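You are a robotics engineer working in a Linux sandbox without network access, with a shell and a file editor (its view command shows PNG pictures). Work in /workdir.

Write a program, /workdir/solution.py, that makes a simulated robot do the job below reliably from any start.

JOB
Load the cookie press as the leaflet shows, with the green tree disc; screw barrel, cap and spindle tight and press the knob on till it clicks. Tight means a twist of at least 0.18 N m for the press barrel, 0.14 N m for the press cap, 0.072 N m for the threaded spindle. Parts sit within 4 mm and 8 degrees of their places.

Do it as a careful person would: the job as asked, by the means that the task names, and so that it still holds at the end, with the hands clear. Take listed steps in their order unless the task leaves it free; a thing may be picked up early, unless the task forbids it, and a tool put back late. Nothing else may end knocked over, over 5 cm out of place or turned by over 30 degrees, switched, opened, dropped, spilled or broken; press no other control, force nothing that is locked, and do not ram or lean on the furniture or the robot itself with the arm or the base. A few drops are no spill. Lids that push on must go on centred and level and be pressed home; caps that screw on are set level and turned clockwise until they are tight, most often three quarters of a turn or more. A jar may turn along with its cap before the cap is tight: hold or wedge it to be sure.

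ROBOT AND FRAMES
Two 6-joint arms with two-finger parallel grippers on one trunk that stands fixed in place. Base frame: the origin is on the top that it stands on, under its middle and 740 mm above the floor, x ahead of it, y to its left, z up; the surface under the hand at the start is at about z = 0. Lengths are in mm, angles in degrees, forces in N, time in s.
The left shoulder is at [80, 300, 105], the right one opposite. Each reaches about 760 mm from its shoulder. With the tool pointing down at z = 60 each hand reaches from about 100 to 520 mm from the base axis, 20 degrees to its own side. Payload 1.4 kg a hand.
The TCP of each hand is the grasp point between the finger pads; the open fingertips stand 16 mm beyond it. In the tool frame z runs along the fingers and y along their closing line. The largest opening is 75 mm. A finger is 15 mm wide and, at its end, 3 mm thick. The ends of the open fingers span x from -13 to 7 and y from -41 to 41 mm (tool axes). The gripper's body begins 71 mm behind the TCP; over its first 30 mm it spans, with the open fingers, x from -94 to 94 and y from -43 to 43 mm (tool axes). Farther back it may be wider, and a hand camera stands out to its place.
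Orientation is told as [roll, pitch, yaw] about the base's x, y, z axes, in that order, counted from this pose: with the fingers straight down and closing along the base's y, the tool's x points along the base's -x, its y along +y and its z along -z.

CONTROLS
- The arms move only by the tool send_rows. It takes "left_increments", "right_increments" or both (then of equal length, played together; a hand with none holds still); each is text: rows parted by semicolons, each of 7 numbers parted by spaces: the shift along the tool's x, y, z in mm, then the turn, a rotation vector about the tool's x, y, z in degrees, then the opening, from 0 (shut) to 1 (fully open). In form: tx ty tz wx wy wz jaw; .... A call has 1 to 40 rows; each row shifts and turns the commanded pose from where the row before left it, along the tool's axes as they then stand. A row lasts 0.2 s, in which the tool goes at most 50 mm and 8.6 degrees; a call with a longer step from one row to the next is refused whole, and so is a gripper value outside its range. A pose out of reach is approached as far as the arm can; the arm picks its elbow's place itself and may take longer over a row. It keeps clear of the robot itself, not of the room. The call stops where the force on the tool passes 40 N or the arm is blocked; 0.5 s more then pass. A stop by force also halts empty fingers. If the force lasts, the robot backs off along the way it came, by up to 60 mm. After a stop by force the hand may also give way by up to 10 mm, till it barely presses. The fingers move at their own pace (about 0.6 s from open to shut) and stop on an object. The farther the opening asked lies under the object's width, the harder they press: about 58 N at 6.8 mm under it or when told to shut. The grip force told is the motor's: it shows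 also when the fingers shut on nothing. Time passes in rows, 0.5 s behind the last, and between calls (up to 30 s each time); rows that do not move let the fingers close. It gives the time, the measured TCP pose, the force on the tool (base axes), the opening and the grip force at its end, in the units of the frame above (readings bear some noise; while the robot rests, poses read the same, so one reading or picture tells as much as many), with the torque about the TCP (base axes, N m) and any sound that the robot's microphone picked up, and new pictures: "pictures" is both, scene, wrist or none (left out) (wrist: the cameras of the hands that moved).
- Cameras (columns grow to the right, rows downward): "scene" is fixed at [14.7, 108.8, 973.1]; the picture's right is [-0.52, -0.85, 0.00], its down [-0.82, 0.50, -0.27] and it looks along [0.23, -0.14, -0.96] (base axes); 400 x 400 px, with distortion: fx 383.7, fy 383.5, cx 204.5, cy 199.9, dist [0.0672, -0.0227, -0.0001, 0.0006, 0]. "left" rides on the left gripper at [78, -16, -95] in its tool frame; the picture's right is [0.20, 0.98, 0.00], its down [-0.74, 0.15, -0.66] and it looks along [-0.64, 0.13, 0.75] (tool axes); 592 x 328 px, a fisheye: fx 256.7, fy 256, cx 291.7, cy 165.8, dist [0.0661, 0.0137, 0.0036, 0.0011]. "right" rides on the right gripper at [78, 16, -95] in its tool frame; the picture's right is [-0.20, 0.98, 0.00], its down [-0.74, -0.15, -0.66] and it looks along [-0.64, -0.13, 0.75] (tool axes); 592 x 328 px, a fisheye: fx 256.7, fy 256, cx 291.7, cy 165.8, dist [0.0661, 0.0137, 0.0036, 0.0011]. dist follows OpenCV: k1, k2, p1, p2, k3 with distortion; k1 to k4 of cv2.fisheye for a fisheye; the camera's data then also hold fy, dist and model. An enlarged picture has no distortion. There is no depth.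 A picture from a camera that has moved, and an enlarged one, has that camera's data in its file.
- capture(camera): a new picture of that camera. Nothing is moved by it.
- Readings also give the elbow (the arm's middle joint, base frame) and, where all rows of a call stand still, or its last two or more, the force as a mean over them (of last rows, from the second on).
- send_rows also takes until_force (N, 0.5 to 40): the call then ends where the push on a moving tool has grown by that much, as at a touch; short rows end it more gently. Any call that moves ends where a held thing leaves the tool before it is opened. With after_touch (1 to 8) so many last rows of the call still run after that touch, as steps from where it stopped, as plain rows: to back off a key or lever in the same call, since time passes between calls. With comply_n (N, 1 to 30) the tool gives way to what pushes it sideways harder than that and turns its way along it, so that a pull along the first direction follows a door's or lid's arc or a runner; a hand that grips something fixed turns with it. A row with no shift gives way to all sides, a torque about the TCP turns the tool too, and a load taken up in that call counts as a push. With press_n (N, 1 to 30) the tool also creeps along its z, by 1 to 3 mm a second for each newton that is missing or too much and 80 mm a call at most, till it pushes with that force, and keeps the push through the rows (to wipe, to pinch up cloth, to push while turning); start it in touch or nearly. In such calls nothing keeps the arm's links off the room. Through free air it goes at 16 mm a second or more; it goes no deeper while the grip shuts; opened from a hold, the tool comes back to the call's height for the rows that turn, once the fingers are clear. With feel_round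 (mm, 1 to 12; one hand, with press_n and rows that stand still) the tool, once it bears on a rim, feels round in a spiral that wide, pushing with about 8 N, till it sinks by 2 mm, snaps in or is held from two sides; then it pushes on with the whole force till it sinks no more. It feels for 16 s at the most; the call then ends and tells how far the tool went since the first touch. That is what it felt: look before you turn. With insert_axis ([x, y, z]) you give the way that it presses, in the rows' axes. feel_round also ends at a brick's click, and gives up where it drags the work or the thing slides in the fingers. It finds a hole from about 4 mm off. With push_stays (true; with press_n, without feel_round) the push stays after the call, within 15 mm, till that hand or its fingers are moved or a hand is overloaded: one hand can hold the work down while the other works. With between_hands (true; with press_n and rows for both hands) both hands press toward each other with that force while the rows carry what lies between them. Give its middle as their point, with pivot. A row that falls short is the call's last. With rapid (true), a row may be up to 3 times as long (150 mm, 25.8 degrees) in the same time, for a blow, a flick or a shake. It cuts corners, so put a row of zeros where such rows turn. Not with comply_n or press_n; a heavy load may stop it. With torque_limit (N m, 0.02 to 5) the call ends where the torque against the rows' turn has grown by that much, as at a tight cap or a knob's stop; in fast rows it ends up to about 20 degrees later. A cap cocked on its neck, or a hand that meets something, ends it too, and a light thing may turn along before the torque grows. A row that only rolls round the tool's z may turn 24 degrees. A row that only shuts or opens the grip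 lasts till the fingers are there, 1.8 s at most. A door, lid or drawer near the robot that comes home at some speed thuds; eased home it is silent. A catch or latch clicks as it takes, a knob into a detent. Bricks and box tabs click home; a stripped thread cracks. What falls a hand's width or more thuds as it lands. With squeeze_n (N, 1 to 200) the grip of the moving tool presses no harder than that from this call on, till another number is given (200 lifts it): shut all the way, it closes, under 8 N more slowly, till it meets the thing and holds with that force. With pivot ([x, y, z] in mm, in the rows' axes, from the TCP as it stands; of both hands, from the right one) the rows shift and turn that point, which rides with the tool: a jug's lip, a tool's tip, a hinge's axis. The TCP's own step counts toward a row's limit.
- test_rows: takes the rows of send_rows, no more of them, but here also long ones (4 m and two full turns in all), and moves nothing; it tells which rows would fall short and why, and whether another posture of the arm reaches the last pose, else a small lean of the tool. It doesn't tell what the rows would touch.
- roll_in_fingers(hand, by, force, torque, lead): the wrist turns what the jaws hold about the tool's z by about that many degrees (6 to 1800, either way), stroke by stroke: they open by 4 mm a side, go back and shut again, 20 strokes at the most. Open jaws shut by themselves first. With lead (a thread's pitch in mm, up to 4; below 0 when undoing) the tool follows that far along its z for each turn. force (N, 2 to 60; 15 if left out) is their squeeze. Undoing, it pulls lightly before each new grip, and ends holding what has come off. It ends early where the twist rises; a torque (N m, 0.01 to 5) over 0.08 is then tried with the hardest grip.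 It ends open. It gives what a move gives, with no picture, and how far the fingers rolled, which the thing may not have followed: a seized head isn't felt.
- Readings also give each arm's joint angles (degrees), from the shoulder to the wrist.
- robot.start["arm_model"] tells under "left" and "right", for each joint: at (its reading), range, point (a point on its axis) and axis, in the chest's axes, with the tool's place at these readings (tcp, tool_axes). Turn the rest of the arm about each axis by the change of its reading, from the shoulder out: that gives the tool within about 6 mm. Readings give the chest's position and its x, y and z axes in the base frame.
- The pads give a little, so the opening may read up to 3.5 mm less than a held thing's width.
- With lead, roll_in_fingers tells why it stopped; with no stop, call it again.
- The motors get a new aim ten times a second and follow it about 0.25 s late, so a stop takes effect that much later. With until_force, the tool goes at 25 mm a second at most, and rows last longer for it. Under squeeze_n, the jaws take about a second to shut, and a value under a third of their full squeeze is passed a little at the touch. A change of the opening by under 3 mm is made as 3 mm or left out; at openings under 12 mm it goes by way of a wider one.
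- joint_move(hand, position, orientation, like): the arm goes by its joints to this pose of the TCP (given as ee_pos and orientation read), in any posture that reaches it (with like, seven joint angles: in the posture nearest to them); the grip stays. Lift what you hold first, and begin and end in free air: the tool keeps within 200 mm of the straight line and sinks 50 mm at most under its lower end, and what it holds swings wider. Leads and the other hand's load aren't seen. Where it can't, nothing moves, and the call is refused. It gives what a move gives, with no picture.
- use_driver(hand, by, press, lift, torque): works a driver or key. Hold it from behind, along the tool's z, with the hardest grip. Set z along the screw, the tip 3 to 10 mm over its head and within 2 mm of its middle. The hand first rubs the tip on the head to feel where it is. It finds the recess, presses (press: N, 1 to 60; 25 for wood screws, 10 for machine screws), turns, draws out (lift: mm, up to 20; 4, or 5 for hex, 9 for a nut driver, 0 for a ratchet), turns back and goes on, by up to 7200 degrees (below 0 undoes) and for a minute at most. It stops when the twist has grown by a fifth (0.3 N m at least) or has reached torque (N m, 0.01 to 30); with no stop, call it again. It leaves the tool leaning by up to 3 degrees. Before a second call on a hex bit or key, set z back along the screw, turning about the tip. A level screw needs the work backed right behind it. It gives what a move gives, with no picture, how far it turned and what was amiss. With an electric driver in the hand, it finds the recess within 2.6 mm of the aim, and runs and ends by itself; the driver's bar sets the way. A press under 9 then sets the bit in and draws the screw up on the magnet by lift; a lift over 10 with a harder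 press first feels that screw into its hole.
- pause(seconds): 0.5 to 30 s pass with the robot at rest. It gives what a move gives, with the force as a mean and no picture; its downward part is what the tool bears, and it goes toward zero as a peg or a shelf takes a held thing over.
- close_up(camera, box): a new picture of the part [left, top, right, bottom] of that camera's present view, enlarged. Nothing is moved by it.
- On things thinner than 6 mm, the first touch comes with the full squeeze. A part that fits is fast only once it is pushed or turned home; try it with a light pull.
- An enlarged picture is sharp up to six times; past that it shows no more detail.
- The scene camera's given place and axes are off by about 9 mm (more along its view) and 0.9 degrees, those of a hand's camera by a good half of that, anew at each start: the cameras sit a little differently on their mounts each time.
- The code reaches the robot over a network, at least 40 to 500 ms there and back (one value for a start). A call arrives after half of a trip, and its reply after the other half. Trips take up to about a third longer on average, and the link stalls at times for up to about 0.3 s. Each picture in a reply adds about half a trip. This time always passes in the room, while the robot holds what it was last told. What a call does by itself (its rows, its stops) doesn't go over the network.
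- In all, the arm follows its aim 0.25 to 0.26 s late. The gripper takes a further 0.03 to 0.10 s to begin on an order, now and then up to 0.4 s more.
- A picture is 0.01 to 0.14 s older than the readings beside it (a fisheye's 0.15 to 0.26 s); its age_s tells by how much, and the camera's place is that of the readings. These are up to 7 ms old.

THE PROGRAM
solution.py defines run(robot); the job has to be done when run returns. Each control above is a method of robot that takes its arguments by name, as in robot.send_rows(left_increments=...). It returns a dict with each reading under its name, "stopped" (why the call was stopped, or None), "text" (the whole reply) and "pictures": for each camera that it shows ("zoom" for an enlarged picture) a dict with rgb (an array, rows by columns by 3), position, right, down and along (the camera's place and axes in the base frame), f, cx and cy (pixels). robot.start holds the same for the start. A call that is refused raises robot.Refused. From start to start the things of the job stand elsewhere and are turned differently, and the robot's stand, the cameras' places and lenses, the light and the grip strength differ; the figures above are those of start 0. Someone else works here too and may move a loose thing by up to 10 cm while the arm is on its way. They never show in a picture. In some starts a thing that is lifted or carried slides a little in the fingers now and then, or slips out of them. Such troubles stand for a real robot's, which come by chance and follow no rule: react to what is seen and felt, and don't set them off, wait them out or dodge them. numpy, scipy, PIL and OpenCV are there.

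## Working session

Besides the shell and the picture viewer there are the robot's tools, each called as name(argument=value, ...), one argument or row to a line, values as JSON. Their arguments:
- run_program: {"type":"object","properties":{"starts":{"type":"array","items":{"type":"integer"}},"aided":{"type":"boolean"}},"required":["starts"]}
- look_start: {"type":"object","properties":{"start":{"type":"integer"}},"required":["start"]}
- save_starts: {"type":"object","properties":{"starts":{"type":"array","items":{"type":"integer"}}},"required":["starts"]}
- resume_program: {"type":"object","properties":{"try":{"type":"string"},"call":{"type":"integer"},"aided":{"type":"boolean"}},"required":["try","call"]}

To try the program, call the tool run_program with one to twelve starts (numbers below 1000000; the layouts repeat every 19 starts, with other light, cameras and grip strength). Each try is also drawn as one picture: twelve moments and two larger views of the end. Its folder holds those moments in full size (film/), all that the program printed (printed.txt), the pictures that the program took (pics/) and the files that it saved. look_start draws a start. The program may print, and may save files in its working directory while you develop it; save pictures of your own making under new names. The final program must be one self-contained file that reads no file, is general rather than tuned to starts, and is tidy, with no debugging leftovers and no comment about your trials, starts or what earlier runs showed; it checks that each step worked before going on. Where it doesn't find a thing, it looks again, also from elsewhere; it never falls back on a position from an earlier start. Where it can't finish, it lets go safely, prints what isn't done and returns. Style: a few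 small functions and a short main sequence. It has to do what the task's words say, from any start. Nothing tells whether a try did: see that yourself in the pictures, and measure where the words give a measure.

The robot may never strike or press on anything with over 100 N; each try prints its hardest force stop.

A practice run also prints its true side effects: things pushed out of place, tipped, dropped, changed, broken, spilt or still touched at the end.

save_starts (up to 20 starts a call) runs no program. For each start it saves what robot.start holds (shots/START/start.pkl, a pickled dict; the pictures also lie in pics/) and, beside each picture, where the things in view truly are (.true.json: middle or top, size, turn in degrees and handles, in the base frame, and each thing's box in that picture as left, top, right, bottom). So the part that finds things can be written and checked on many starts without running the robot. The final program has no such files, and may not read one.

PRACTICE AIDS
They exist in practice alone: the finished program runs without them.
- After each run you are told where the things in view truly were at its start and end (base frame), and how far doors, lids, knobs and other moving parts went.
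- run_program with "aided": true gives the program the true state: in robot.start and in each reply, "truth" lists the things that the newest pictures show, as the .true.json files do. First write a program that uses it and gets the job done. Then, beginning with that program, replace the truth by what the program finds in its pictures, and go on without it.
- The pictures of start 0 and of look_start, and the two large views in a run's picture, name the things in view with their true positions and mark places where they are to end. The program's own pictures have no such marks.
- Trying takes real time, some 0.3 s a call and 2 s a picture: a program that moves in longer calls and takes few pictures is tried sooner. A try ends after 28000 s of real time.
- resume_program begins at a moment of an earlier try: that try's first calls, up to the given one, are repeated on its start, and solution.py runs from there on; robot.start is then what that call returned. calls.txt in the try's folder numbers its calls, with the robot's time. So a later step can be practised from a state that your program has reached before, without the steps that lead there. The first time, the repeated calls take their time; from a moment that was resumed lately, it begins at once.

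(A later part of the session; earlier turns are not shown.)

```bash
cd /workdir; grep -v '^ #\|<< find\|<< chart\|<< stance\|<< vant' runs/057_start2/log.txt | cut -c1-220
```

```text
  fit f039_001_piston find_near  [0.54, 0.54] at [ 178.7 -142.2   10.6] moved [ 1.3  2.  -3. ] tilt 0.8 by 0.3 | T [ 186. -138.   19.] t0 y134
  fit f045_002_piston measure_load  [0.6, 0.6] at [ 178.4 -140.9   61.5] moved [-0.3  1.3  0.1] tilt 1.3 by 0.7 | T [ 186. -137.   70.] t0 y134
<< take right w 17.5 | T [ 186. -137.   70.] t0 y134
>> pass_on 45 right
  fit f049_003_piston find_near  [0.58, 0.57] at [ 234.4 -104.   220. ] moved [ 4.  -5.3  0.2] tilt 60.7 by 1.2 | T [ 231. -103.  223.] t63 y-73
  fit f057_004_piston measure_load  [0.58, 0.58] at [ 236.2 -105.4  219.7] moved [-0.5 -2.2  0.9] tilt 61.4 by 0.8 | T [ 233. -104.  222.] t63 y-72
<< pass_on left w 38.9 | T [ 233. -104.  222.] t63 y-72
** MOVED piston 59 [186.0, -132.0, 62.0] [187.0, -132.0, 29.0] 178
** UPSET piston
>> search 66 piston
  fit f105_005_piston find_near FAILED [0.25, 0.32] at [ 178.5 -138.9   21.3] moved [0. 0. 0.] tilt 30.2 by 0.0 | T [ 187. -132.   19.] t180 y-143
  fit f105_006_piston find_near FAILED [0.23, 0.24] at [ 178.5 -142.    23.9] moved [0. 0. 0.] tilt 50.0 by 0.0 | T [ 187. -132.   19.] t180 y-143
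  fit f105_007_piston find_near FAILED [0.24, 0.26] at [ 181.9 -140.5   22.6] moved [0. 0. 0.] tilt 41.2 by 0.0 | T [ 187. -132.   19.] t180 y-143
  fit f105_008_piston find_near FAILED [0.26, 0.31] at [ 181.9 -137.1   20.7] moved [0. 0. 0.] tilt 22.8 by 0.0 | T [ 187. -132.   19.] t180 y-143
  fit f105_009_piston find_near FAILED [0.31, 0.31] at [ 178.6 -135.1   20. ] moved [0. 0. 0.] tilt 10.9 by 0.0 | T [ 187. -132.   19.] t180 y-143
  fit f105_010_piston find_near FAILED [0.28, 0.32] at [ 175.2 -136.6   21.3] moved [0. 0. 0.] tilt 29.3 by 0.0 | T [ 187. -132.   19.] t180 y-143
  fit f105_011_piston find_near FAILED [0.23, 0.24] at [ 175.1 -140.    23.2] moved [0. 0. 0.] tilt 45.3 by 0.0 | T [ 187. -132.   19.] t180 y-143
  fit f105_012_piston find_near  [0.47, 0.54] at [ 177.7 -137.3   34.4] moved [-0.9  0.8  0.2] tilt 179.5 by 29.7 | T [ 187. -132.   19.] t180 y-143
  fit f107_013_piston find_near  [0.46, 0.44] at [ 178.8 -136.1   33.9] moved [ 0.9  1.2 -0.5] tilt 179.1 by 0.5 | T [ 187. -132.   19.] t180 y-143
  fit f107_014_piston find_near FAILED [0.28, 0.27] at [ 177.7 -137.4   21.4] moved [0. 0. 0.] tilt 0.5 by 0.0 | T [ 187. -132.   19.] t180 y-143
  fit f107_015_piston find_near FAILED [0.28, 0.29] at [ 177.6 -141.3   22.1] moved [0. 0. 0.] tilt 20.4 by 0.0 | T [ 187. -132.   19.] t180 y-143
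  fit f107_016_piston find_near FAILED [0.26, 0.23] at [ 181.1 -139.4   22.1] moved [0. 0. 0.] tilt 19.9 by 0.0 | T [ 187. -132.   19.] t180 y-143
  fit f107_017_piston find_near FAILED [0.27, 0.24] at [ 181.1 -135.5   22. ] moved [0. 0. 0.] tilt 19.5 by 0.0 | T [ 187. -132.   19.] t180 y-143
  fit f107_018_piston find_near FAILED [0.28, 0.27] at [ 177.7 -133.5   22. ] moved [0. 0. 0.] tilt 19.6 by 0.0 | T [ 187. -132.   19.] t180 y-143
  fit f107_019_piston find_near FAILED [0.28, 0.27] at [ 174.3 -135.4   22.1] moved [0. 0. 0.] tilt 20.1 by 0.0 | T [ 187. -132.   19.] t180 y-143
  fit f107_020_piston find_near FAILED [0.28, 0.26] at [ 174.2 -139.3   22.1] moved [0. 0. 0.] tilt 20.5 by 0.0 | T [ 187. -132.   19.] t180 y-143
  fit f113_021_piston measure_load  [0.5, 0.5] at [ 179.  -134.7   85.4] moved [-1.4  0.4 -0.5] tilt 179.3 by 0.5 | T [ 187. -131.   71.] t180 y-143
<< take right w 38.9 | T [ 187. -131.   71.] t180 y-143
>> pass_on 113 right
<< meeting [343. -83. 254.] z [ 0.32  0.93 -0.18] pitch 28 room 29
  fit f116_022_piston find_near  [0.53, 0.52] at [344.2 -82.9 249.5] moved [ 0.4 -3.  -1.1] tilt 87.5 by 1.1 | T [350. -59. 249.] t87 y-20
  fit f127_023_piston measure_load  [0.63, 0.62] at [344.2 -82.6 249.8] moved [-0.1 -0.   0.2] tilt 87.3 by 0.2 | T [349. -59. 250.] t87 y-20
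<< pass_on left w 17.7 | T [349. -59. 250.] t87 y-20
** GOT piston
>> lay_aside 127 piston
** MOVED piston 129 [434.0, 281.0, 60.0] [432.0, 282.0, 25.0] 1
  fit f141_024_cap find_near  [0.61, 0.6] at [ 346.7 -191.     9.5] moved [ 2.3  1.5 -0.7] tilt 0.3 by 1.5 | T [ 356. -181.   21.] t0 y-129
  fit f146_025_cap measure_load  [0.62, 0.62] at [ 348.3 -190.7   58.9] moved [-0.1  0.8 -0.9] tilt 0.2 by 0.2 | T [ 357. -181.   70.] t0 y-129
<< take right w 54.7 | T [ 357. -181.   70.] t0 y-129
>> pass_on 146 right
  fit f151_026_cap find_near  [0.48, 0.49] at [335.2  10.6 284.1] moved [ 2.  -5.   0.1] tilt 75.9 by 0.5 | T [332.  12. 286.] t76 y-165
  fit f162_027_cap measure_load  [0.56, 0.56] at [335.5  10.8 285.9] moved [-0.5 -0.8  1.9] tilt 75.4 by 0.3 | T [332.  12. 287.] t76 y-165
<< pass_on left w 54.9 | T [332.  12. 287.] t76 y-165
>> lay_aside 162 cap
** MOVED cap 164 [354.0, 342.0, 56.0] [354.0, 342.0, 24.0] 179
** UPSET cap
>> search 173 cap
  fit f209_028_cap find_near FAILED [0.42, 0.45] at [358.3 321.8   8.3] moved [0. 0. 0.] tilt 8.7 by 0.0 | T [353. 339.  13.] t179 y-21
  fit f209_029_cap find_near FAILED [0.37, 0.45] at [358.4 317.5   9.4] moved [0. 0. 0.] tilt 25.0 by 0.0 | T [353. 339.  13.] t179 y-21
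  fit f209_030_cap find_near FAILED [0.36, 0.3] at [362.2 319.7   8.7] moved [0. 0. 0.] tilt 16.7 by 0.0 | T [353. 339.  13.] t179 y-21
  fit f209_031_cap find_near FAILED [0.32, 0.3] at [362.2 324.1   8.4] moved [0. 0. 0.] tilt 11.4 by 0.0 | T [353. 339.  13.] t179 y-21
  fit f209_032_cap find_near FAILED [0.37, 0.44] at [358.4 326.3   8.8] moved [0. 0. 0.] tilt 18.0 by 0.0 | T [353. 339.  13.] t179 y-21
  fit f209_033_cap find_near FAILED [0.38, 0.44] at [354.6 324.1   9.5] moved [0. 0. 0.] tilt 25.9 by 0.0 | T [353. 339.  13.] t179 y-21
  fit f209_034_cap find_near FAILED [0.34, 0.44] at [354.6 319.7   9.7] moved [0. 0. 0.] tilt 28.7 by 0.0 | T [353. 339.  13.] t179 y-21
  fit f209_035_cap find_near  [0.55, 0.54] at [360.5 325.7  24.2] moved [2.  3.9 2. ] tilt 179.5 by 8.4 | T [353. 339.  13.] t179 y-21
  fit f211_036_cap find_near  [0.51, 0.51] at [359.  323.6  26.1] moved [-1.8 -2.2  1.8] tilt 178.3 by 1.4 | T [353. 339.  13.] t179 y-21
  fit f211_037_cap find_near FAILED [0.31, 0.35] at [360.4 325.8  10.2] moved [0. 0. 0.] tilt 0.5 by 0.0 | T [353. 339.  13.] t179 y-21
  fit f211_038_cap find_near FAILED [0.35, 0.38] at [360.4 321.3  11. ] moved [0. 0. 0.] tilt 19.8 by 0.0 | T [353. 339.  13.] t179 y-21
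  fit f211_039_cap find_near FAILED [0.3, 0.33] at [364.2 323.5  11. ] moved [0. 0. 0.] tilt 19.5 by 0.0 | T [353. 339.  13.] t179 y-21
  fit f211_040_cap find_near FAILED [0.3, 0.35] at [364.3 328.   11. ] moved [0. 0. 0.] tilt 19.8 by 0.0 | T [353. 339.  13.] t179 y-21
  fit f211_041_cap find_near FAILED [0.31, 0.31] at [360.4 330.2  11. ] moved [0. 0. 0.] tilt 20.2 by 0.0 | T [353. 339.  13.] t179 y-21
  fit f211_042_cap find_near FAILED [0.35, 0.35] at [356.6 328.   11.1] moved [0. 0. 0.] tilt 20.5 by 0.0 | T [353. 339.  13.] t179 y-21
  fit f211_043_cap find_near FAILED [0.28, 0.29] at [356.5 323.6  11. ] moved [0. 0. 0.] tilt 20.2 by 0.0 | T [353. 339.  13.] t179 y-21
** MOVED cap 217 [353.0, 339.0, 13.0] [353.0, 338.0, 63.0] 180
  fit f218_044_cap measure_load  [0.61, 0.61] at [360.  322.1  76.3] moved [ 0.4 -0.5 -0.6] tilt 178.4 by 0.4 | T [353. 338.  63.] t180 y-21
<< take left w 54.6 | T [353. 338.  63.] t180 y-21
>> pass_on 218 left
<< meeting [360. -53. 259.] z [ 0.07 -0.99  0.09] pitch 28 room 32
  fit f223_045_cap find_near  [0.59, 0.6] at [355.9 -51.3 254. ] moved [-2.7  4.3  1.3] tilt 72.7 by 1.2 | T [360. -53. 256.] t73 y-166
  fit f230_046_cap measure_load  [0.63, 0.63] at [356.1 -50.3 252. ] moved [-0.   1.1 -1. ] tilt 72.8 by 0.2 | T [361. -53. 254.] t73 y-166
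<< pass_on right w 54.7 | T [361. -53. 254.] t73 y-166
** GOT cap
>> lay_aside 230 cap
** MOVED cap 232 [333.0, -24.0, 56.0] [332.0, -24.0, 23.0] 1
  fit f242_047_spindle find_near  [0.44, 0.34] at [ 315.8 -257.2    8.6] moved [ 2.8 -0.8 -0.6] tilt 0.9 by 1.1 | T [ 327. -247.   62.] t0 y-89
  fit f247_048_spindle measure_load  [0.47, 0.47] at [ 316.7 -257.    58.4] moved [ 0.1  0.1 -0.2] tilt 1.5 by 0.6 | T [ 327. -246.  111.] t1 y-88
<< take right w 20.7 | T [ 327. -246.  111.] t1 y-88
** MOVED spindle 251 [314.0, -393.0, 50.0] [327.0, -398.0, 9.0] 86
** UPSET spindle
>> search 252 spindle
** FETCH FAILED the spindle leaves no room to grip it as it lies
>> withdraw 288 left
>> withdraw 288 right
  fit f290_049_knob find_near  [0.55, 0.55] at [ 234.9 -222.3   10.6] moved [ 1.8  0.1 -1.7] tilt 0.6 by 2.7 | T [ 245. -216.   18.] t0 y-45
** MOVED knob 297 [246.0, -215.0, 19.0] [244.0, -216.0, 69.0] 0
  fit f298_050_knob measure_load  [0.6, 0.6] at [ 234.9 -222.5   60.8] moved [ 0.5  0.3 -0.5] tilt 1.0 by 0.4 | T [ 244. -216.   69.] t0 y-45
<< take right w 42.3 | T [ 244. -216.   69.] t0 y-45
>> pass_on 298 right
  fit f301_051_knob find_near  [0.58, 0.6] at [361.5 -95.4 224.1] moved [ 2.1 -2.5  1.1] tilt 52.3 by 3.0 | T [364. -90. 229.] t55 y6
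  fit f311_052_knob measure_load  [0.65, 0.64] at [363.4 -96.6 223.7] moved [ 0.4 -2.2  0.5] tilt 54.2 by 1.9 | T [366. -91. 228.] t55 y7
<< pass_on left w 42.3 | T [366. -91. 228.] t55 y7
** MOVED knob 313 [244.0, -209.0, 59.0] [245.0, -210.0, 26.0] 179
** UPSET knob
>> search 320 knob
  fit f358_053_knob find_near  [0.51, 0.5] at [ 234.3 -217.5   12.4] moved [ 1.9 -1.  -2.3] tilt 1.8 by 1.5 | T [ 244. -211.   18.] t180 y160
  fit f358_054_knob find_near  [0.59, 0.59] at [ 234.5 -217.4   31.1] moved [ 1.7 -0.8 -1.6] tilt 179.3 by 1.4 | T [ 244. -211.   18.] t180 y160
  fit f361_055_knob find_near  [0.53, 0.53] at [ 232.4 -216.8   31.3] moved [-2.2  0.7  0.3] tilt 179.0 by 0.3 | T [ 244. -211.   18.] t180 y160
  fit f361_056_knob find_near  [0.37, 0.41] at [ 234.1 -219.    15. ] moved [-2.1  1.2  1.4] tilt 18.1 by 18.4 | T [ 244. -211.   18.] t180 y160
** MOVED knob 369 [244.0, -210.0, 19.0] [244.0, -210.0, 68.0] 180
  fit f370_057_knob measure_load  [0.65, 0.65] at [ 233.1 -216.5   81.3] moved [ 0.4 -0.1 -0.4] tilt 179.1 by 0.3 | T [ 244. -210.   69.] t180 y160
<< take right w 42.8 | T [ 244. -210.   69.] t180 y160
>> pass_on 370 right
<< meeting [344. -81. 254.] z [ 0.32  0.93 -0.18] pitch 35 room 29
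  fit f374_058_knob find_near  [0.57, 0.58] at [342.6 -85.  248.2] moved [ 0.6 -4.7 -0.4] tilt 87.1 by 0.6 | T [348. -62. 248.] t86 y-11
  fit f384_059_knob measure_load  [0.68, 0.68] at [343.4 -84.2 248. ] moved [ 0.5  0.6 -0. ] tilt 86.9 by 0.6 | T [348. -61. 248.] t86 y-10
<< pass_on left w 42.2 | T [348. -61. 248.] t86 y-10
** GOT knob
>> lay_aside 384 knob
** MOVED knob 386 [349.0, 340.0, 56.0] [349.0, 340.0, 22.0] 1
!! The press is loaded, tight and has its knob on.
END 396 1192.5 cpu 284
```

```bash
cd /workdir && grep -v '^ #\|<< find\|<< chart\|<< stance\|<< vant' runs/057_start5/log.txt | cut -c1-220
```

```text
  fit f040_001_piston find_near  [0.49, 0.47] at [ 177.7 -102.2   25.8] moved [-0.6  0.8  1. ] tilt 171.4 by 7.6 | T [ 190. -100.   19.] t0 y-90
  fit f040_002_piston find_near  [0.56, 0.56] at [ 175.8 -101.5    9.9] moved [-0.8  1.1 -2.1] tilt 1.1 by 1.4 | T [ 190. -100.   19.] t0 y-90
  fit f042_003_piston find_near  [0.55, 0.55] at [ 175.5 -100.6   10.2] moved [-0.2  0.9  0.4] tilt 1.4 by 0.3 | T [ 190. -100.   19.] t0 y-90
** MOVED piston 49 [191.0, -100.0, 20.0] [190.0, -100.0, 69.0] 0
  fit f050_004_piston measure_load  [0.58, 0.58] at [ 176.1 -101.3   60.2] moved [ 0.3  0.1 -0.3] tilt 0.7 by 0.8 | T [ 190. -100.   69.] t0 y-90
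<< take right w 17.7 | T [ 190. -100.   69.] t0 y-90
>> pass_on 50 right
  fit f053_005_piston find_near  [0.58, 0.58] at [245.   25.7 289.3] moved [-0.3 -3.   2.1] tilt 62.8 by 0.4 | T [253.  23. 292.] t63 y-171
  fit f063_006_piston measure_load  [0.51, 0.52] at [245.6  25.3 290.4] moved [-0.1 -0.3  1.6] tilt 62.4 by 0.9 | T [253.  22. 293.] t63 y-171
<< pass_on left w 39.0 | T [253.  22. 293.] t63 y-171
** MOVED piston 65 [189.0, -96.0, 64.0] [187.0, -95.0, 32.0] 178
** UPSET piston
>> search 75 piston
  fit f117_007_piston find_near FAILED [0.22, 0.24] at [170.6 -98.6  19.4] moved [0. 0. 0.] tilt 35.4 by 0.0 | T [186. -95.  19.] t180 y-46
  fit f117_008_piston find_near FAILED [0.27, 0.29] at [ 172.  -101.6   21.7] moved [0. 0. 0.] tilt 51.6 by 0.0 | T [186. -95.  19.] t180 y-46
  fit f117_009_piston find_near FAILED [0.29, 0.28] at [174.5 -99.6  19.5] moved [0. 0. 0.] tilt 36.0 by 0.0 | T [186. -95.  19.] t180 y-46
  fit f117_010_piston find_near FAILED [0.27, 0.28] at [173.4 -96.2  17.8] moved [0. 0. 0.] tilt 17.2 by 0.0 | T [186. -95.  19.] t180 y-46
  fit f117_011_piston find_near FAILED [0.21, 0.23] at [169.7 -94.9  18.3] moved [0. 0. 0.] tilt 24.2 by 0.0 | T [186. -95.  19.] t180 y-46
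  fit f117_012_piston find_near FAILED [0.22, 0.23] at [167.1 -97.   20.5] moved [0. 0. 0.] tilt 43.7 by 0.0 | T [186. -95.  19.] t180 y-46
  fit f117_013_piston find_near FAILED [0.23, 0.22] at [ 168.3 -100.3   22.2] moved [0. 0. 0.] tilt 54.7 by 0.0 | T [186. -95.  19.] t180 y-46
  fit f117_014_piston find_near FAILED [0.35, 0.39] at [174.4 -92.1  30. ] moved [0. 0. 0.] tilt 144.6 by 0.0 | T [186. -95.  19.] t180 y-46
  fit f117_015_piston find_near FAILED [0.37, 0.4] at [173.  -89.1  27.8] moved [0. 0. 0.] tilt 128.4 by 0.0 | T [186. -95.  19.] t180 y-46
  fit f117_016_piston find_near  [0.32, 0.42] at [170.6 -97.5  33.4] moved [ 2.1 -4.5  2.6] tilt 151.6 by 47.7 | T [186. -95.  19.] t180 y-46
  fit f121_017_piston find_near FAILED [0.39, 0.37] at [170.6 -97.5  33.4] moved [0. 0. 0.] tilt 151.6 by 0.0 | T [186. -95.  19.] t180 y-46
  fit f121_018_piston find_near  [0.38, 0.34] at [168.8 -92.3  32.1] moved [-1.3  2.5  0.7] tilt 135.3 by 4.0 | T [186. -95.  19.] t180 y-46
  fit f121_019_piston find_near FAILED [0.29, 0.28] at [ 173.5 -103.    22. ] moved [0. 0. 0.] tilt 28.4 by 0.0 | T [186. -95.  19.] t180 y-46
  fit f121_020_piston find_near FAILED [0.28, 0.29] at [ 174.6 -105.9   24.4] moved [0. 0. 0.] tilt 48.3 by 0.0 | T [186. -95.  19.] t180 y-46
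  fit f121_021_piston find_near FAILED [0.27, 0.27] at [ 177.1 -103.    23.7] moved [0. 0. 0.] tilt 43.1 by 0.0 | T [186. -95.  19.] t180 y-46
  fit f121_022_piston find_near FAILED [0.22, 0.21] at [175.9 -99.8  21.8] moved [0. 0. 0.] tilt 26.9 by 0.0 | T [186. -95.  19.] t180 y-46
  fit f121_023_piston find_near  [0.42, 0.41] at [171.5 -98.4  19.7] moved [ 0.7 -0.3 -0.8] tilt 0.9 by 9.5 | T [186. -95.  19.] t180 y-46
  fit f123_024_piston find_near FAILED [0.35, 0.35] at [171.5 -98.4  19.7] moved [0. 0. 0.] tilt 0.9 by 0.0 | T [186. -95.  19.] t180 y-46
  fit f123_025_piston find_near FAILED [0.3, 0.35] at [ 173.  -102.1   20.4] moved [0. 0. 0.] tilt 19.6 by 0.0 | T [186. -95.  19.] t180 y-46
  fit f123_026_piston find_near FAILED [0.29, 0.35] at [175.4 -99.   20.4] moved [0. 0. 0.] tilt 19.1 by 0.0 | T [186. -95.  19.] t180 y-46
  fit f123_027_piston find_near FAILED [0.25, 0.35] at [173.9 -95.3  20.4] moved [0. 0. 0.] tilt 19.6 by 0.0 | T [186. -95.  19.] t180 y-46
  fit f123_028_piston find_near FAILED [0.34, 0.36] at [170.  -94.8  20.5] moved [0. 0. 0.] tilt 20.5 by 0.0 | T [186. -95.  19.] t180 y-46
  fit f123_029_piston find_near FAILED [0.37, 0.35] at [167.6 -97.9  20.5] moved [0. 0. 0.] tilt 20.9 by 0.0 | T [186. -95.  19.] t180 y-46
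  fit f123_030_piston find_near FAILED [0.26, 0.35] at [ 169.1 -101.6   20.5] moved [0. 0. 0.] tilt 20.5 by 0.0 | T [186. -95.  19.] t180 y-46
  fit f123_031_piston find_near  [0.58, 0.58] at [172.3 -95.5  33.4] moved [0.6 3.  0.7] tilt 179.3 by 0.3 | T [186. -95.  19.] t180 y-46
** FETCH FAILED the piston is not where it should be
>> withdraw 123 left
>> withdraw 123 right
  fit f130_032_cap find_near  [0.61, 0.62] at [274.8 -68.2   9.8] moved [ 1.3  1.4 -0.6] tilt 0.7 by 1.0 | T [287. -64.  21.] t0 y91
  fit f138_033_cap measure_load  [0.68, 0.67] at [273.2 -67.7  58.7] moved [-0.4  1.4 -0.7] tilt 0.9 by 0.4 | T [286. -65.  70.] t1 y91
<< take right w 54.9 | T [286. -65.  70.] t1 y91
>> pass_on 138 right
  fit f141_034_cap find_near  [0.46, 0.46] at [247.8  27.2 286.1] moved [-0.5 -2.1  1.3] tilt 62.7 by 0.5 | T [256.  23. 290.] t62 y-171
  fit f152_035_cap measure_load  [0.56, 0.56] at [249.6  26.8 289. ] moved [ 1.1 -0.4  2.7] tilt 62.0 by 0.7 | T [256.  22. 292.] t62 y-171
<< pass_on left w 54.9 | T [256.  22. 292.] t62 y-171
** MOVED cap 154 [286.0, -60.0, 68.0] [286.0, -59.0, 34.0] 179
** UPSET cap
>> search 163 cap
  fit f201_036_cap find_near  [0.3, 0.37] at [274.7 -61.3  13.3] moved [-1.4 -0.1  7.6] tilt 16.5 by 18.9 | T [287. -59.  21.] t180 y127
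  fit f201_037_cap find_near FAILED [0.27, 0.28] at [274.  -64.2  19.2] moved [0. 0. 0.] tilt 177.1 by 0.0 | T [287. -59.  21.] t180 y127
  fit f201_038_cap find_near FAILED [0.31, 0.32] at [274.  -59.8  18.2] moved [0. 0. 0.] tilt 157.1 by 0.0 | T [287. -59.  21.] t180 y127
  fit f201_039_cap find_near FAILED [0.31, 0.32] at [277.9 -62.   18.3] moved [0. 0. 0.] tilt 158.6 by 0.0 | T [287. -59.  21.] t180 y127
  fit f201_040_cap find_near FAILED [0.3, 0.31] at [277.9 -66.5  18.5] moved [0. 0. 0.] tilt 161.5 by 0.0 | T [287. -59.  21.] t180 y127
  fit f201_041_cap find_near FAILED [0.29, 0.39] at [274.  -68.7  18.6] moved [0. 0. 0.] tilt 162.9 by 0.0 | T [287. -59.  21.] t180 y127
  fit f201_042_cap find_near FAILED [0.28, 0.38] at [270.2 -66.5  18.5] moved [0. 0. 0.] tilt 161.1 by 0.0 | T [287. -59.  21.] t180 y127
  fit f201_043_cap find_near  [0.27, 0.6] at [274.6 -62.3  33.9] moved [ 0.4  2.8 14.7] tilt 178.9 by 22.8 | T [287. -59.  21.] t180 y127
  fit f203_044_cap find_near  [0.59, 0.59] at [274.6 -63.6  34.5] moved [-0.2 -1.4  0.5] tilt 178.5 by 0.6 | T [287. -59.  21.] t180 y127
  fit f203_045_cap find_near  [0.38, 0.41] at [274.5 -63.6  21.6] moved [-0.3 -1.3  1.6] tilt 0.6 by 1.7 | T [287. -59.  21.] t180 y127
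** MOVED cap 211 [287.0, -60.0, 21.0] [287.0, -59.0, 69.0] 180
  fit f212_046_cap measure_load  [0.63, 0.64] at [274.6 -63.5  82.8] moved [-0.6 -0.5 -0.5] tilt 178.4 by 0.3 | T [287. -59.  69.] t180 y127
<< take right w 54.9 | T [287. -59.  69.] t180 y127
>> pass_on 212 right
<< meeting [302.  40. 285.] z [0.07 0.99 0.08] pitch 28 room 38
  fit f219_047_cap find_near  [0.61, 0.61] at [305.8  43.3 279.9] moved [ 0.6 -1.  -1.3] tilt 74.0 by 1.2 | T [309.  62. 283.] t74 y-127
  fit f229_048_cap measure_load  [0.66, 0.66] at [306.3  42.4 279.2] moved [ 0.6 -0.6  0.5] tilt 74.1 by 0.2 | T [309.  62. 283.] t74 y-127
<< pass_on left w 54.9 | T [309.  62. 283.] t74 y-127
** GOT cap
>> lay_aside 229 cap
** MOVED cap 232 [314.0, 16.0, 59.0] [313.0, 17.0, 24.0] 1
  fit f243_049_spindle find_near  [0.49, 0.26] at [ 275.4 -204.8    9. ] moved [ 1.9 -0.1  0.2] tilt 0.7 by 1.3 | T [ 290. -200.   62.] t0 y-90
  fit f250_050_spindle measure_load  [0.54, 0.54] at [ 274.8 -203.8   58.7] moved [-0.7 -0.4 -0.3] tilt 1.2 by 0.5 | T [ 290. -199.  111.] t0 y-90
<< take right w 20.4 | T [ 290. -199.  111.] t0 y-90
** MOVED spindle 254 [321.0, -386.0, 57.0] [340.0, -408.0, 9.0] 86
** UPSET spindle
>> search 256 spindle
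  fit f296_051_spindle find_near  [0.4, 0.26] at [ 311.  -355.3    2.2] moved [-0.8  1.   0.9] tilt 84.4 by 6.2 | T [ 340. -408.    9.] t86 y18
  fit f296_052_spindle find_near  [0.37, 0.21] at [ 324.  -456.1   11. ] moved [-1.9  6.7 -1.8] tilt 96.5 by 5.6 | T [ 340. -408.    9.] t86 y18
  fit f299_053_spindle find_near  [0.39, 0.31] at [ 310.3 -351.6    2.4] moved [-1.   3.7 -0.1] tilt 84.6 by 0.4 | T [ 340. -408.    9.] t86 y18
  fit f299_054_spindle find_near  [0.4, 0.39] at [ 323.2 -455.    11.6] moved [-1.4  6.9 -1.2] tilt 95.6 by 0.1 | T [ 340. -408.    9.] t86 y18
  fit f301_055_spindle find_near  [0.38, 0.38] at [ 322.2 -448.6   12.3] moved [-1.   6.4  1.1] tilt 95.1 by 0.5 | T [ 340. -408.    9.] t86 y18
  fit f301_056_spindle find_near FAILED [0.3, 0.29] at [ 309.7 -348.4    1.1] moved [0. 0. 0.] tilt 84.4 by 0.0 | T [ 340. -408.    9.] t86 y18
  fit f301_057_spindle find_near FAILED [0.26, 0.22] at [ 310.1 -353.4  -17. ] moved [0. 0. 0.] tilt 64.4 by 0.0 | T [ 340. -408.    9.] t86 y18
  fit f301_058_spindle find_near FAILED [0.16, 0.14] at [ 326.  -350.5   -7.9] moved [0. 0. 0.] tilt 74.7 by 0.0 | T [ 340. -408.    9.] t86 y18
  fit f301_059_spindle find_near FAILED [0.18, 0.25] at [ 325.9 -348.7   10.5] moved [0. 0. 0.] tilt 94.3 by 0.0 | T [ 340. -408.    9.] t86 y18
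  fit f301_060_spindle find_near FAILED [0.22, 0.2] at [ 310.  -349.8   19.8] moved [0. 0. 0.] tilt 104.4 by 0.0 | T [ 340. -408.    9.] t86 y18
  fit f301_061_spindle find_near FAILED [0.18, 0.27] at [ 294.2 -352.7   10.8] moved [0. 0. 0.] tilt 94.7 by 0.0 | T [ 340. -408.    9.] t86 y18
  fit f301_062_spindle find_near FAILED [0.21, 0.22] at [ 294.2 -354.5   -7.6] moved [0. 0. 0.] tilt 75.0 by 0.0 | T [ 340. -408.    9.] t86 y18
** MOVED spindle 307 [339.0, -408.0, 9.0] [340.0, -408.0, 59.0] 86
  fit f308_063_spindle measure_load  [0.43, 0.43] at [ 323.3 -448.1   62.6] moved [-0.2  0.8  0.2] tilt 94.5 by 0.7 | T [ 340. -408.   59.] t86 y20
<< take right w 8.7 | T [ 340. -408.   59.] t86 y20
>> pass_on 308 right
<< meeting [305. -23. 281.] z [0.92 0.38 0.04] pitch 25 room 21
  fit f313_064_spindle find_near  [0.24, 0.3] at [327.6 -67.6 274.8] moved [ 2.1  0.8 -0.5] tilt 83.5 by 0.1 | T [325. -31. 278.] t96 y-163
** FETCH FAILED the spindle is not where it should be
>> withdraw 319 left
>> withdraw 322 right
>> lay_aside 325 spindle
  fit f341_065_knob find_near  [0.55, 0.55] at [ 273.1 -151.4    8.5] moved [ 0.5  0.4 -1.5] tilt 1.1 by 1.9 | T [ 288. -147.   18.] t0 y-63
** MOVED knob 347 [289.0, -146.0, 18.0] [287.0, -148.0, 68.0] 0
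  fit f348_066_knob measure_load  [0.65, 0.65] at [ 273.7 -152.1   58.7] moved [ 1.4 -0.2 -0.3] tilt 0.7 by 0.4 | T [ 287. -148.   68.] t0 y-62
<< take right w 42.9 | T [ 287. -148.   68.] t0 y-62
>> pass_on 348 right
  fit f352_067_knob find_near  [0.57, 0.58] at [360.4 -94.4 223.4] moved [ 3.7 -2.4  1.7] tilt 52.3 by 3.1 | T [368. -93. 229.] t55 y-6
  fit f363_068_knob measure_load  [0.68, 0.67] at [361.  -94.2 224.7] moved [ 0.1 -0.   1.6] tilt 54.9 by 2.5 | T [369. -93. 230.] t55 y-6
<< pass_on left w 42.3 | T [369. -93. 230.] t55 y-6
** MOVED knob 365 [289.0, -143.0, 63.0] [288.0, -142.0, 30.0] 179
** UPSET knob
>> search 373 knob
  fit f410_069_knob find_near  [0.52, 0.52] at [ 270.7 -148.6   10.9] moved [ 0.7 -0.1 -1.4] tilt 1.7 by 1.7 | T [ 286. -144.   18.] t180 y178
  fit f410_070_knob find_near  [0.6, 0.6] at [ 271.  -148.7   29.5] moved [ 0.6 -0.1 -0.8] tilt 179.0 by 2.5 | T [ 286. -144.   18.] t180 y178
  fit f412_071_knob find_near  [0.57, 0.59] at [ 270.3 -147.6   29.6] moved [-0.7  1.2  0.2] tilt 179.1 by 0.5 | T [ 286. -144.   18.] t180 y178
  fit f412_072_knob find_near  [0.45, 0.34] at [ 270.1 -147.3   11.7] moved [-0.8  1.2  0.2] tilt 0.7 by 1.1 | T [ 286. -144.   18.] t180 y178
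** MOVED knob 418 [287.0, -143.0, 19.0] [286.0, -144.0, 68.0] 180
  fit f419_073_knob measure_load  [0.62, 0.63] at [ 271.7 -148.9   79.6] moved [ 1.6 -0.6 -0.1] tilt 179.2 by 0.3 | T [ 286. -144.   68.] t180 y179
<< take right w 42.6 | T [ 286. -144.   68.] t180 y179
>> pass_on 419 right
<< meeting [273.  -5. 290.] z [ 0.16  0.99 -0.01] pitch 35 room 38
  fit f422_074_knob find_near  [0.52, 0.52] at [272.1  -6.2 283.9] moved [-0.3 -2.4 -0.4] tilt 77.2 by 0.5 | T [279.  11. 285.] t77 y-173
  fit f433_075_knob measure_load  [0.63, 0.64] at [273.5  -7.2 283.8] moved [ 1.7 -0.7  0.7] tilt 77.2 by 0.4 | T [279.  11. 285.] t77 y-173
<< pass_on left w 42.6 | T [279.  11. 285.] t77 y-173
** GOT knob
>> lay_aside 433 knob
** MOVED knob 435 [355.0, 360.0, 55.0] [354.0, 360.0, 23.0] 1
!! while clearing the left hand: the left arm was stopped (stopped in row 1 (left hand): the force on the tool passed its limit at 40 N (the readings are from after the stop); the commanded pose is now the measured one)
!! The press is loaded, tight and has its knob on.
END 444 1559.9 cpu 306
```

```bash
cd /workdir/runs/057_start5 && python ../../mont.py /workdir/tmp/m.png 3 0.8 f299_053_spindle.jpg f299_054_spindle.jpg f313_064_spindle.jpg f117_016_piston.jpg f121_023_piston.jpg f123_031_piston.jpg; tail -14 log.txt | cut -c1-220; grep -n 'chart' ../057_start2/log.txt | sed -n 4p | cut -c1-600; awk '/UPSET spindle/,/FETCH FAILED/' ../057_start2/log.txt | grep '<<' | cut -c1-500;  awk '/pass_on 308/,/f341_065/' log.txt | cut -c1-200
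```

```text
** MOVED knob 435 [355.0, 360.0, 55.0] [354.0, 360.0, 23.0] 1
 #435 1539.2 l n7  [352.1, 366.3, 31.6] [2.4, -35.0, -52.1] F [-0.25, 0.0, 2.46] [0.04, 0.11, 0.07] w 42.6 59.9  
 #436 1540.7 l n3  [351.8, 365.8, 27.8] [2.3, -35.0, -52.1] F [-0.47, -0.16, 2.64] [0.03, 0.09, 0.01] w 42.6 60.0  
 #437 1542.1 l n3  [352.3, 364.9, 24.9] [2.5, -35.1, -52.4] F [-0.76, 1.18, 2.63] [0.02, 0.07, 0.02] w 42.6 60.2  
 #438 1543.6 l n3  [352.4, 365.2, 21.8] [2.5, -35.1, -52.3] F [-0.18, 0.35, 2.26] [0.01, 0.07, 0.04] w 42.6 60.1  
 #439 1545.0 l n3  [351.7, 364.8, 19.5] [2.3, -35.1, -52.3] F [-0.63, 1.0, 5.26] [0.0, 0.19, -0.01] w 42.6 59.6  
 #440 1546.5 l n3  [351.7, 364.6, 19.0] [2.2, -35.5, -52.1] F [-1.1, 2.85, 12.98] [-0.05, 0.32, -0.05] w 42.6 59.5  
 #441 1547.9 l n3  [351.9, 363.8, 18.2] [2.2, -35.9, -52.0] F [-2.6, 3.72, 18.54] [-0.11, 0.37, -0.11] w 42.3 59.6  
 #442 1549.0 l n4  [352.5, 364.3, 17.2] [2.3, -36.1, -52.0] F [-2.93, 3.82, 16.48] [0.1, 0.03, -0.04] w 54.3 0.0 stopped in row 1 (left hand): the force on the tool passed its limit at 40 N (the readings are from after t
!! while clearing the left hand: the left arm was stopped (stopped in row 1 (left hand): the force on the tool passed its limit at 40 N (the readings are from after the stop); the commanded pose is now the measured one)
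!! The press is loaded, tight and has its knob on.
 #443 1553.9 l n20  [197.6, 452.8, 283.8] [1.8, -36.5, 48.2] F [0.82, -0.8, -3.48] [0.04, -0.05, -0.07] w 54.0 0.1  ['stops so far: 1, the hardest at 40 N']
 #444 1559.9 l n26  [194.9, 456.1, 281.7] [1.6, -35.8, 49.2] F [1.5, 1.6, 3.2] [-0.05, 0.01, -0.05] w 54.0 0.1  ['stops so far: 1, the hardest at 40 N']
END 444 1559.9 cpu 306
353:<< chart ring [230. -37.  15.] t0 disc [236. 149.  27.] t2 cross disc [234.  88.  27.] t2 star disc [238. 210.  25.] t1 knob [ 233. -222.   23.] t3 cap [328. -32.  13.] t0 dough [338. 190.  48.] t1 barrel [350. 121.  32.] t90 piston [441. 266.   9.] t1 spindle [ 97. 231.  62.] t5
<< find disc 0.20
<< find cross disc 0.14
<< find star disc 0.19
<< find knob 0.19
<< find cap 0.20
<< find dough 0.30
<< find barrel 0.24
<< find piston 0.16
<< find spindle 0.09
<< chart ring [230. -37.  15.] t0 disc [236. 149.  27.] t2 cross disc [234.  88.  27.] t2 star disc [238. 210.  25.] t1 knob [ 233. -222.   23.] t3 cap [328. -32.  13.] t0 dough [338. 190.  48.] t1 barrel [350. 121.  32.] t90 piston [441. 266.   9.] t1 spindle [ 97. 231.  62.] t5
<< stance none score 0 pitch - aside False
>> pass_on 308 right
<< meeting [305. -23. 281.] z [0.92 0.38 0.04] pitch 25 room 21
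 #309 1097.3 r n26  [297.4, -21.0, 301.3] [95.6, 8.3, -65.7] F [2.37, 2.97, 1.66] [-0.16, -0.02, 0.04] w 8.7 60.2  
 #310 1103.3 r n26  [296.3, -18.6, 303.6] [96.7, 9.0, -65.0] F [1.4, 2.1, -0.6] [0.04, 0.06, 0.0] w 8.7 59.9  
 #311 1108.8 l n23  [281.2, 66.8, 273.7] [-106.1, -44.1, 44.4] F [2.31, -1.57, 2.38] [0.07, 0.04, 0.07] w 46.8 0.1  
 #312 1114.9 l n26  [282.3, 65.8, 279.8] [-106.3, -44.1, 44.6] F [-2.5, 0.5, -3.5] [0.01, -0.02, 0.02] w 46.8 0.1  
  fit f313_064_spindle find_near  [0.24, 0.3] at [327.6 -67.6 274.8] moved [ 2.1  0.8 -0.5] tilt 83.5 by 0.1 | T [325. -31. 278.] t96 y-163
 #314 1118.0 l n5  [294.6, 49.6, 281.4] [-105.8, -44.1, 44.1] F [-2.52, 3.02, -2.05] [0.04, 0.13, -0.09] w 37.8 0.0  
 #315 1124.0 l n26  [295.8, 51.4, 283.8] [-106.9, -44.4, 45.1] F [-0.5, 0.2, 2.6] [0.01, 0.0, 0.01] w 37.8 0.1  
 #316 1130.1 l n26  [293.7, 50.5, 280.7] [-106.0, -43.9, 44.2] F [-1.4, 1.7, -0.7] [0.01, -0.01, -0.02] w 37.8 0.1  
 #317 1132.2 l n6  [310.2, 28.1, 283.1] [-105.2, -43.6, 43.9] F [-3.08, 3.57, -1.99] [0.03, 0.16, -0.1] w 37.8 0.1  
 #318 1138.2 l n26  [309.1, 27.1, 286.1] [-105.9, -43.8, 44.2] F [0.3, 0.2, 0.4] [-0.01, -0.02, -0.01] w 37.8 0.0  
 #319 1140.7 l n7 {'squeeze_n': 200} [308.7, 26.9, 286.2] [-106.0, -43.8, 44.2] F [0.16, 0.04, 2.88] [0.08, 0.08, -0.04] w 8.4 59.6  
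** FETCH FAILED the spindle is not where it should be
>> withdraw 319 left
 #320 1142.7 l n6  [308.7, 26.9, 286.1] [-106.0, -43.8, 44.2] F [-0.09, 0.02, 2.56] [0.03, 0.11, -0.02] w 8.4 60.1  
 #321 1144.4 l n4  [308.2, 26.8, 285.6] [-106.0, -43.8, 44.2] F [2.98, -0.55, 1.13] [-0.03, -0.03, -0.07] w 20.4 0.1  
 #322 1146.5 l n6  [292.5, 53.6, 280.5] [-106.3, -44.0, 44.4] F [2.66, -3.24, 1.22] [-0.02, -0.15, 0.06] w 20.4 0.1  
>> withdraw 322 right
 #323 1148.5 r n6  [296.2, -18.8, 303.2] [96.7, 8.8, -65.1] F [0.08, 0.5, -0.64] [0.03, 0.01, -0.02] w 8.7 59.9  
 #324 1150.0 r n3  [296.2, -18.8, 303.3] [96.7, 8.8, -65.1] F [0.18, 0.32, -0.6] [0.02, 0.04, 0.03] w 8.7 59.8  
 #325 1156.1 l n24  [195.7, 457.5, 280.3] [1.7, -35.8, 48.6] F [-1.26, -1.03, -4.84] [0.0, -0.14, 0.02] w 75.0 0.0  
>> lay_aside 325 spindle
<< stance none score 0 pitch - aside False
<< stance none score 0 pitch - aside False
<< stance none score 0 pitch - aside False
<< stance none score 0 pitch - aside False
<< stance none score 0 pitch - aside False
<< stance none score 0 pitch - aside False
<< stance none score 0 pitch - aside False
 #326 1163.0 r n24  [443.6, -330.3, 118.5] [-10.7, -73.6, 36.2] F [-3.55, 1.65, -2.16] [-0.02, -0.06, -0.13] w 8.7 60.2  
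 #327 1169.3 r n26  [440.9, -331.2, 118.5] [-9.6, -73.1, 35.1] F [-3.3, 2.0, 0.3] [-0.01, 0.09, -0.07] w 8.7 59.9  
 #328 1171.6 r n7  [440.8, -329.9, 85.6] [-9.5, -73.1, 35.2] F [-0.81, -0.72, 2.85] [0.01, 0.1, 0.01] w 8.7 60.0  
 #329 1177.6 r n26  [442.9, -331.9, 86.2] [-12.0, -73.1, 37.5] F [2.3, -0.1, 0.4] [0.0, 0.12, -0.07] w 8.7 59.7  
 #330 1183.7 r n26  [442.6, -331.0, 89.3] [-13.2, -73.1, 39.0] F [-0.6, 1.1, 2.1] [0.0, 0.08, -0.08] w 8.7 59.8  
 #331 1185.2 r n3  [441.7, -330.4, 84.9] [-12.1, -72.9, 37.9] F [-0.64, 0.8, 3.0] [0.0, 0.14, -0.06] w 8.7 59.6  
 #332 1186.6 r n3  [442.1, -330.0, 81.7] [-12.1, -72.9, 38.0] F [-0.16, -0.34, 3.14] [0.04, 0.12, -0.01] w 8.7 60.2  
 #333 1188.1 r n3  [442.5, -329.6, 78.9] [-12.2, -73.0, 38.2] F [-0.74, -0.11, 3.53] [0.04, 0.1, -0.02] w 8.7 59.8  
 #334 1189.6 r n3  [441.9, -329.5, 76.5] [-11.6, -72.9, 37.6] F [-2.62, -0.53, 7.65] [-0.34, 1.11, 0.04] w 8.7 59.9  
 #335 1191.0 r n3  [442.6, -330.5, 75.6] [-10.3, -73.1, 35.8] F [-9.49, -3.69, 21.44] [-1.13, 3.64, 0.27] w 8.7 60.1  
 #336 1192.5 r n3  [442.6, -331.9, 74.3] [-8.6, -73.3, 33.7] F [-12.45, -5.22, 29.73] [-1.63, 5.22, 0.33] w 8.7 59.4  
 #337 1194.4 r n4  [442.6, -332.6, 73.8] [-8.3, -73.3, 33.0] F [-13.07, -5.0, 29.18] [-1.44, 4.83, 0.2] w 20.7 0.0  
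 #338 1197.9 r n13  [378.3, -367.8, 97.6] [-17.6, -72.3, 43.4] F [1.7, 0.36, -3.55] [-0.01, -0.03, -0.1] w 20.7 0.0  
 #339 1202.1 r n17  [212.8, -457.0, 291.7] [0.9, -41.2, -48.9] F [-0.48, 0.77, -3.44] [-0.06, -0.02, 0.09] w 74.7 0.0  
<< stance right score 16.0 pitch 28 aside False
 #340 1206.7 r n18  [260.3, -118.2, 76.0] [5.8, -26.8, -36.7] F [-0.47, -0.37, 2.29] [-0.03, 0.09, 0.08] w 68.7 0.0  
  fit f341_065_knob find_near  [0.55, 0.55] at [ 273.1 -151.4    8.5] moved [ 0.5  0.4 -1.5] tilt 1.1 by 1.9 | T [ 288. -147.   18.] t0 y-63
```

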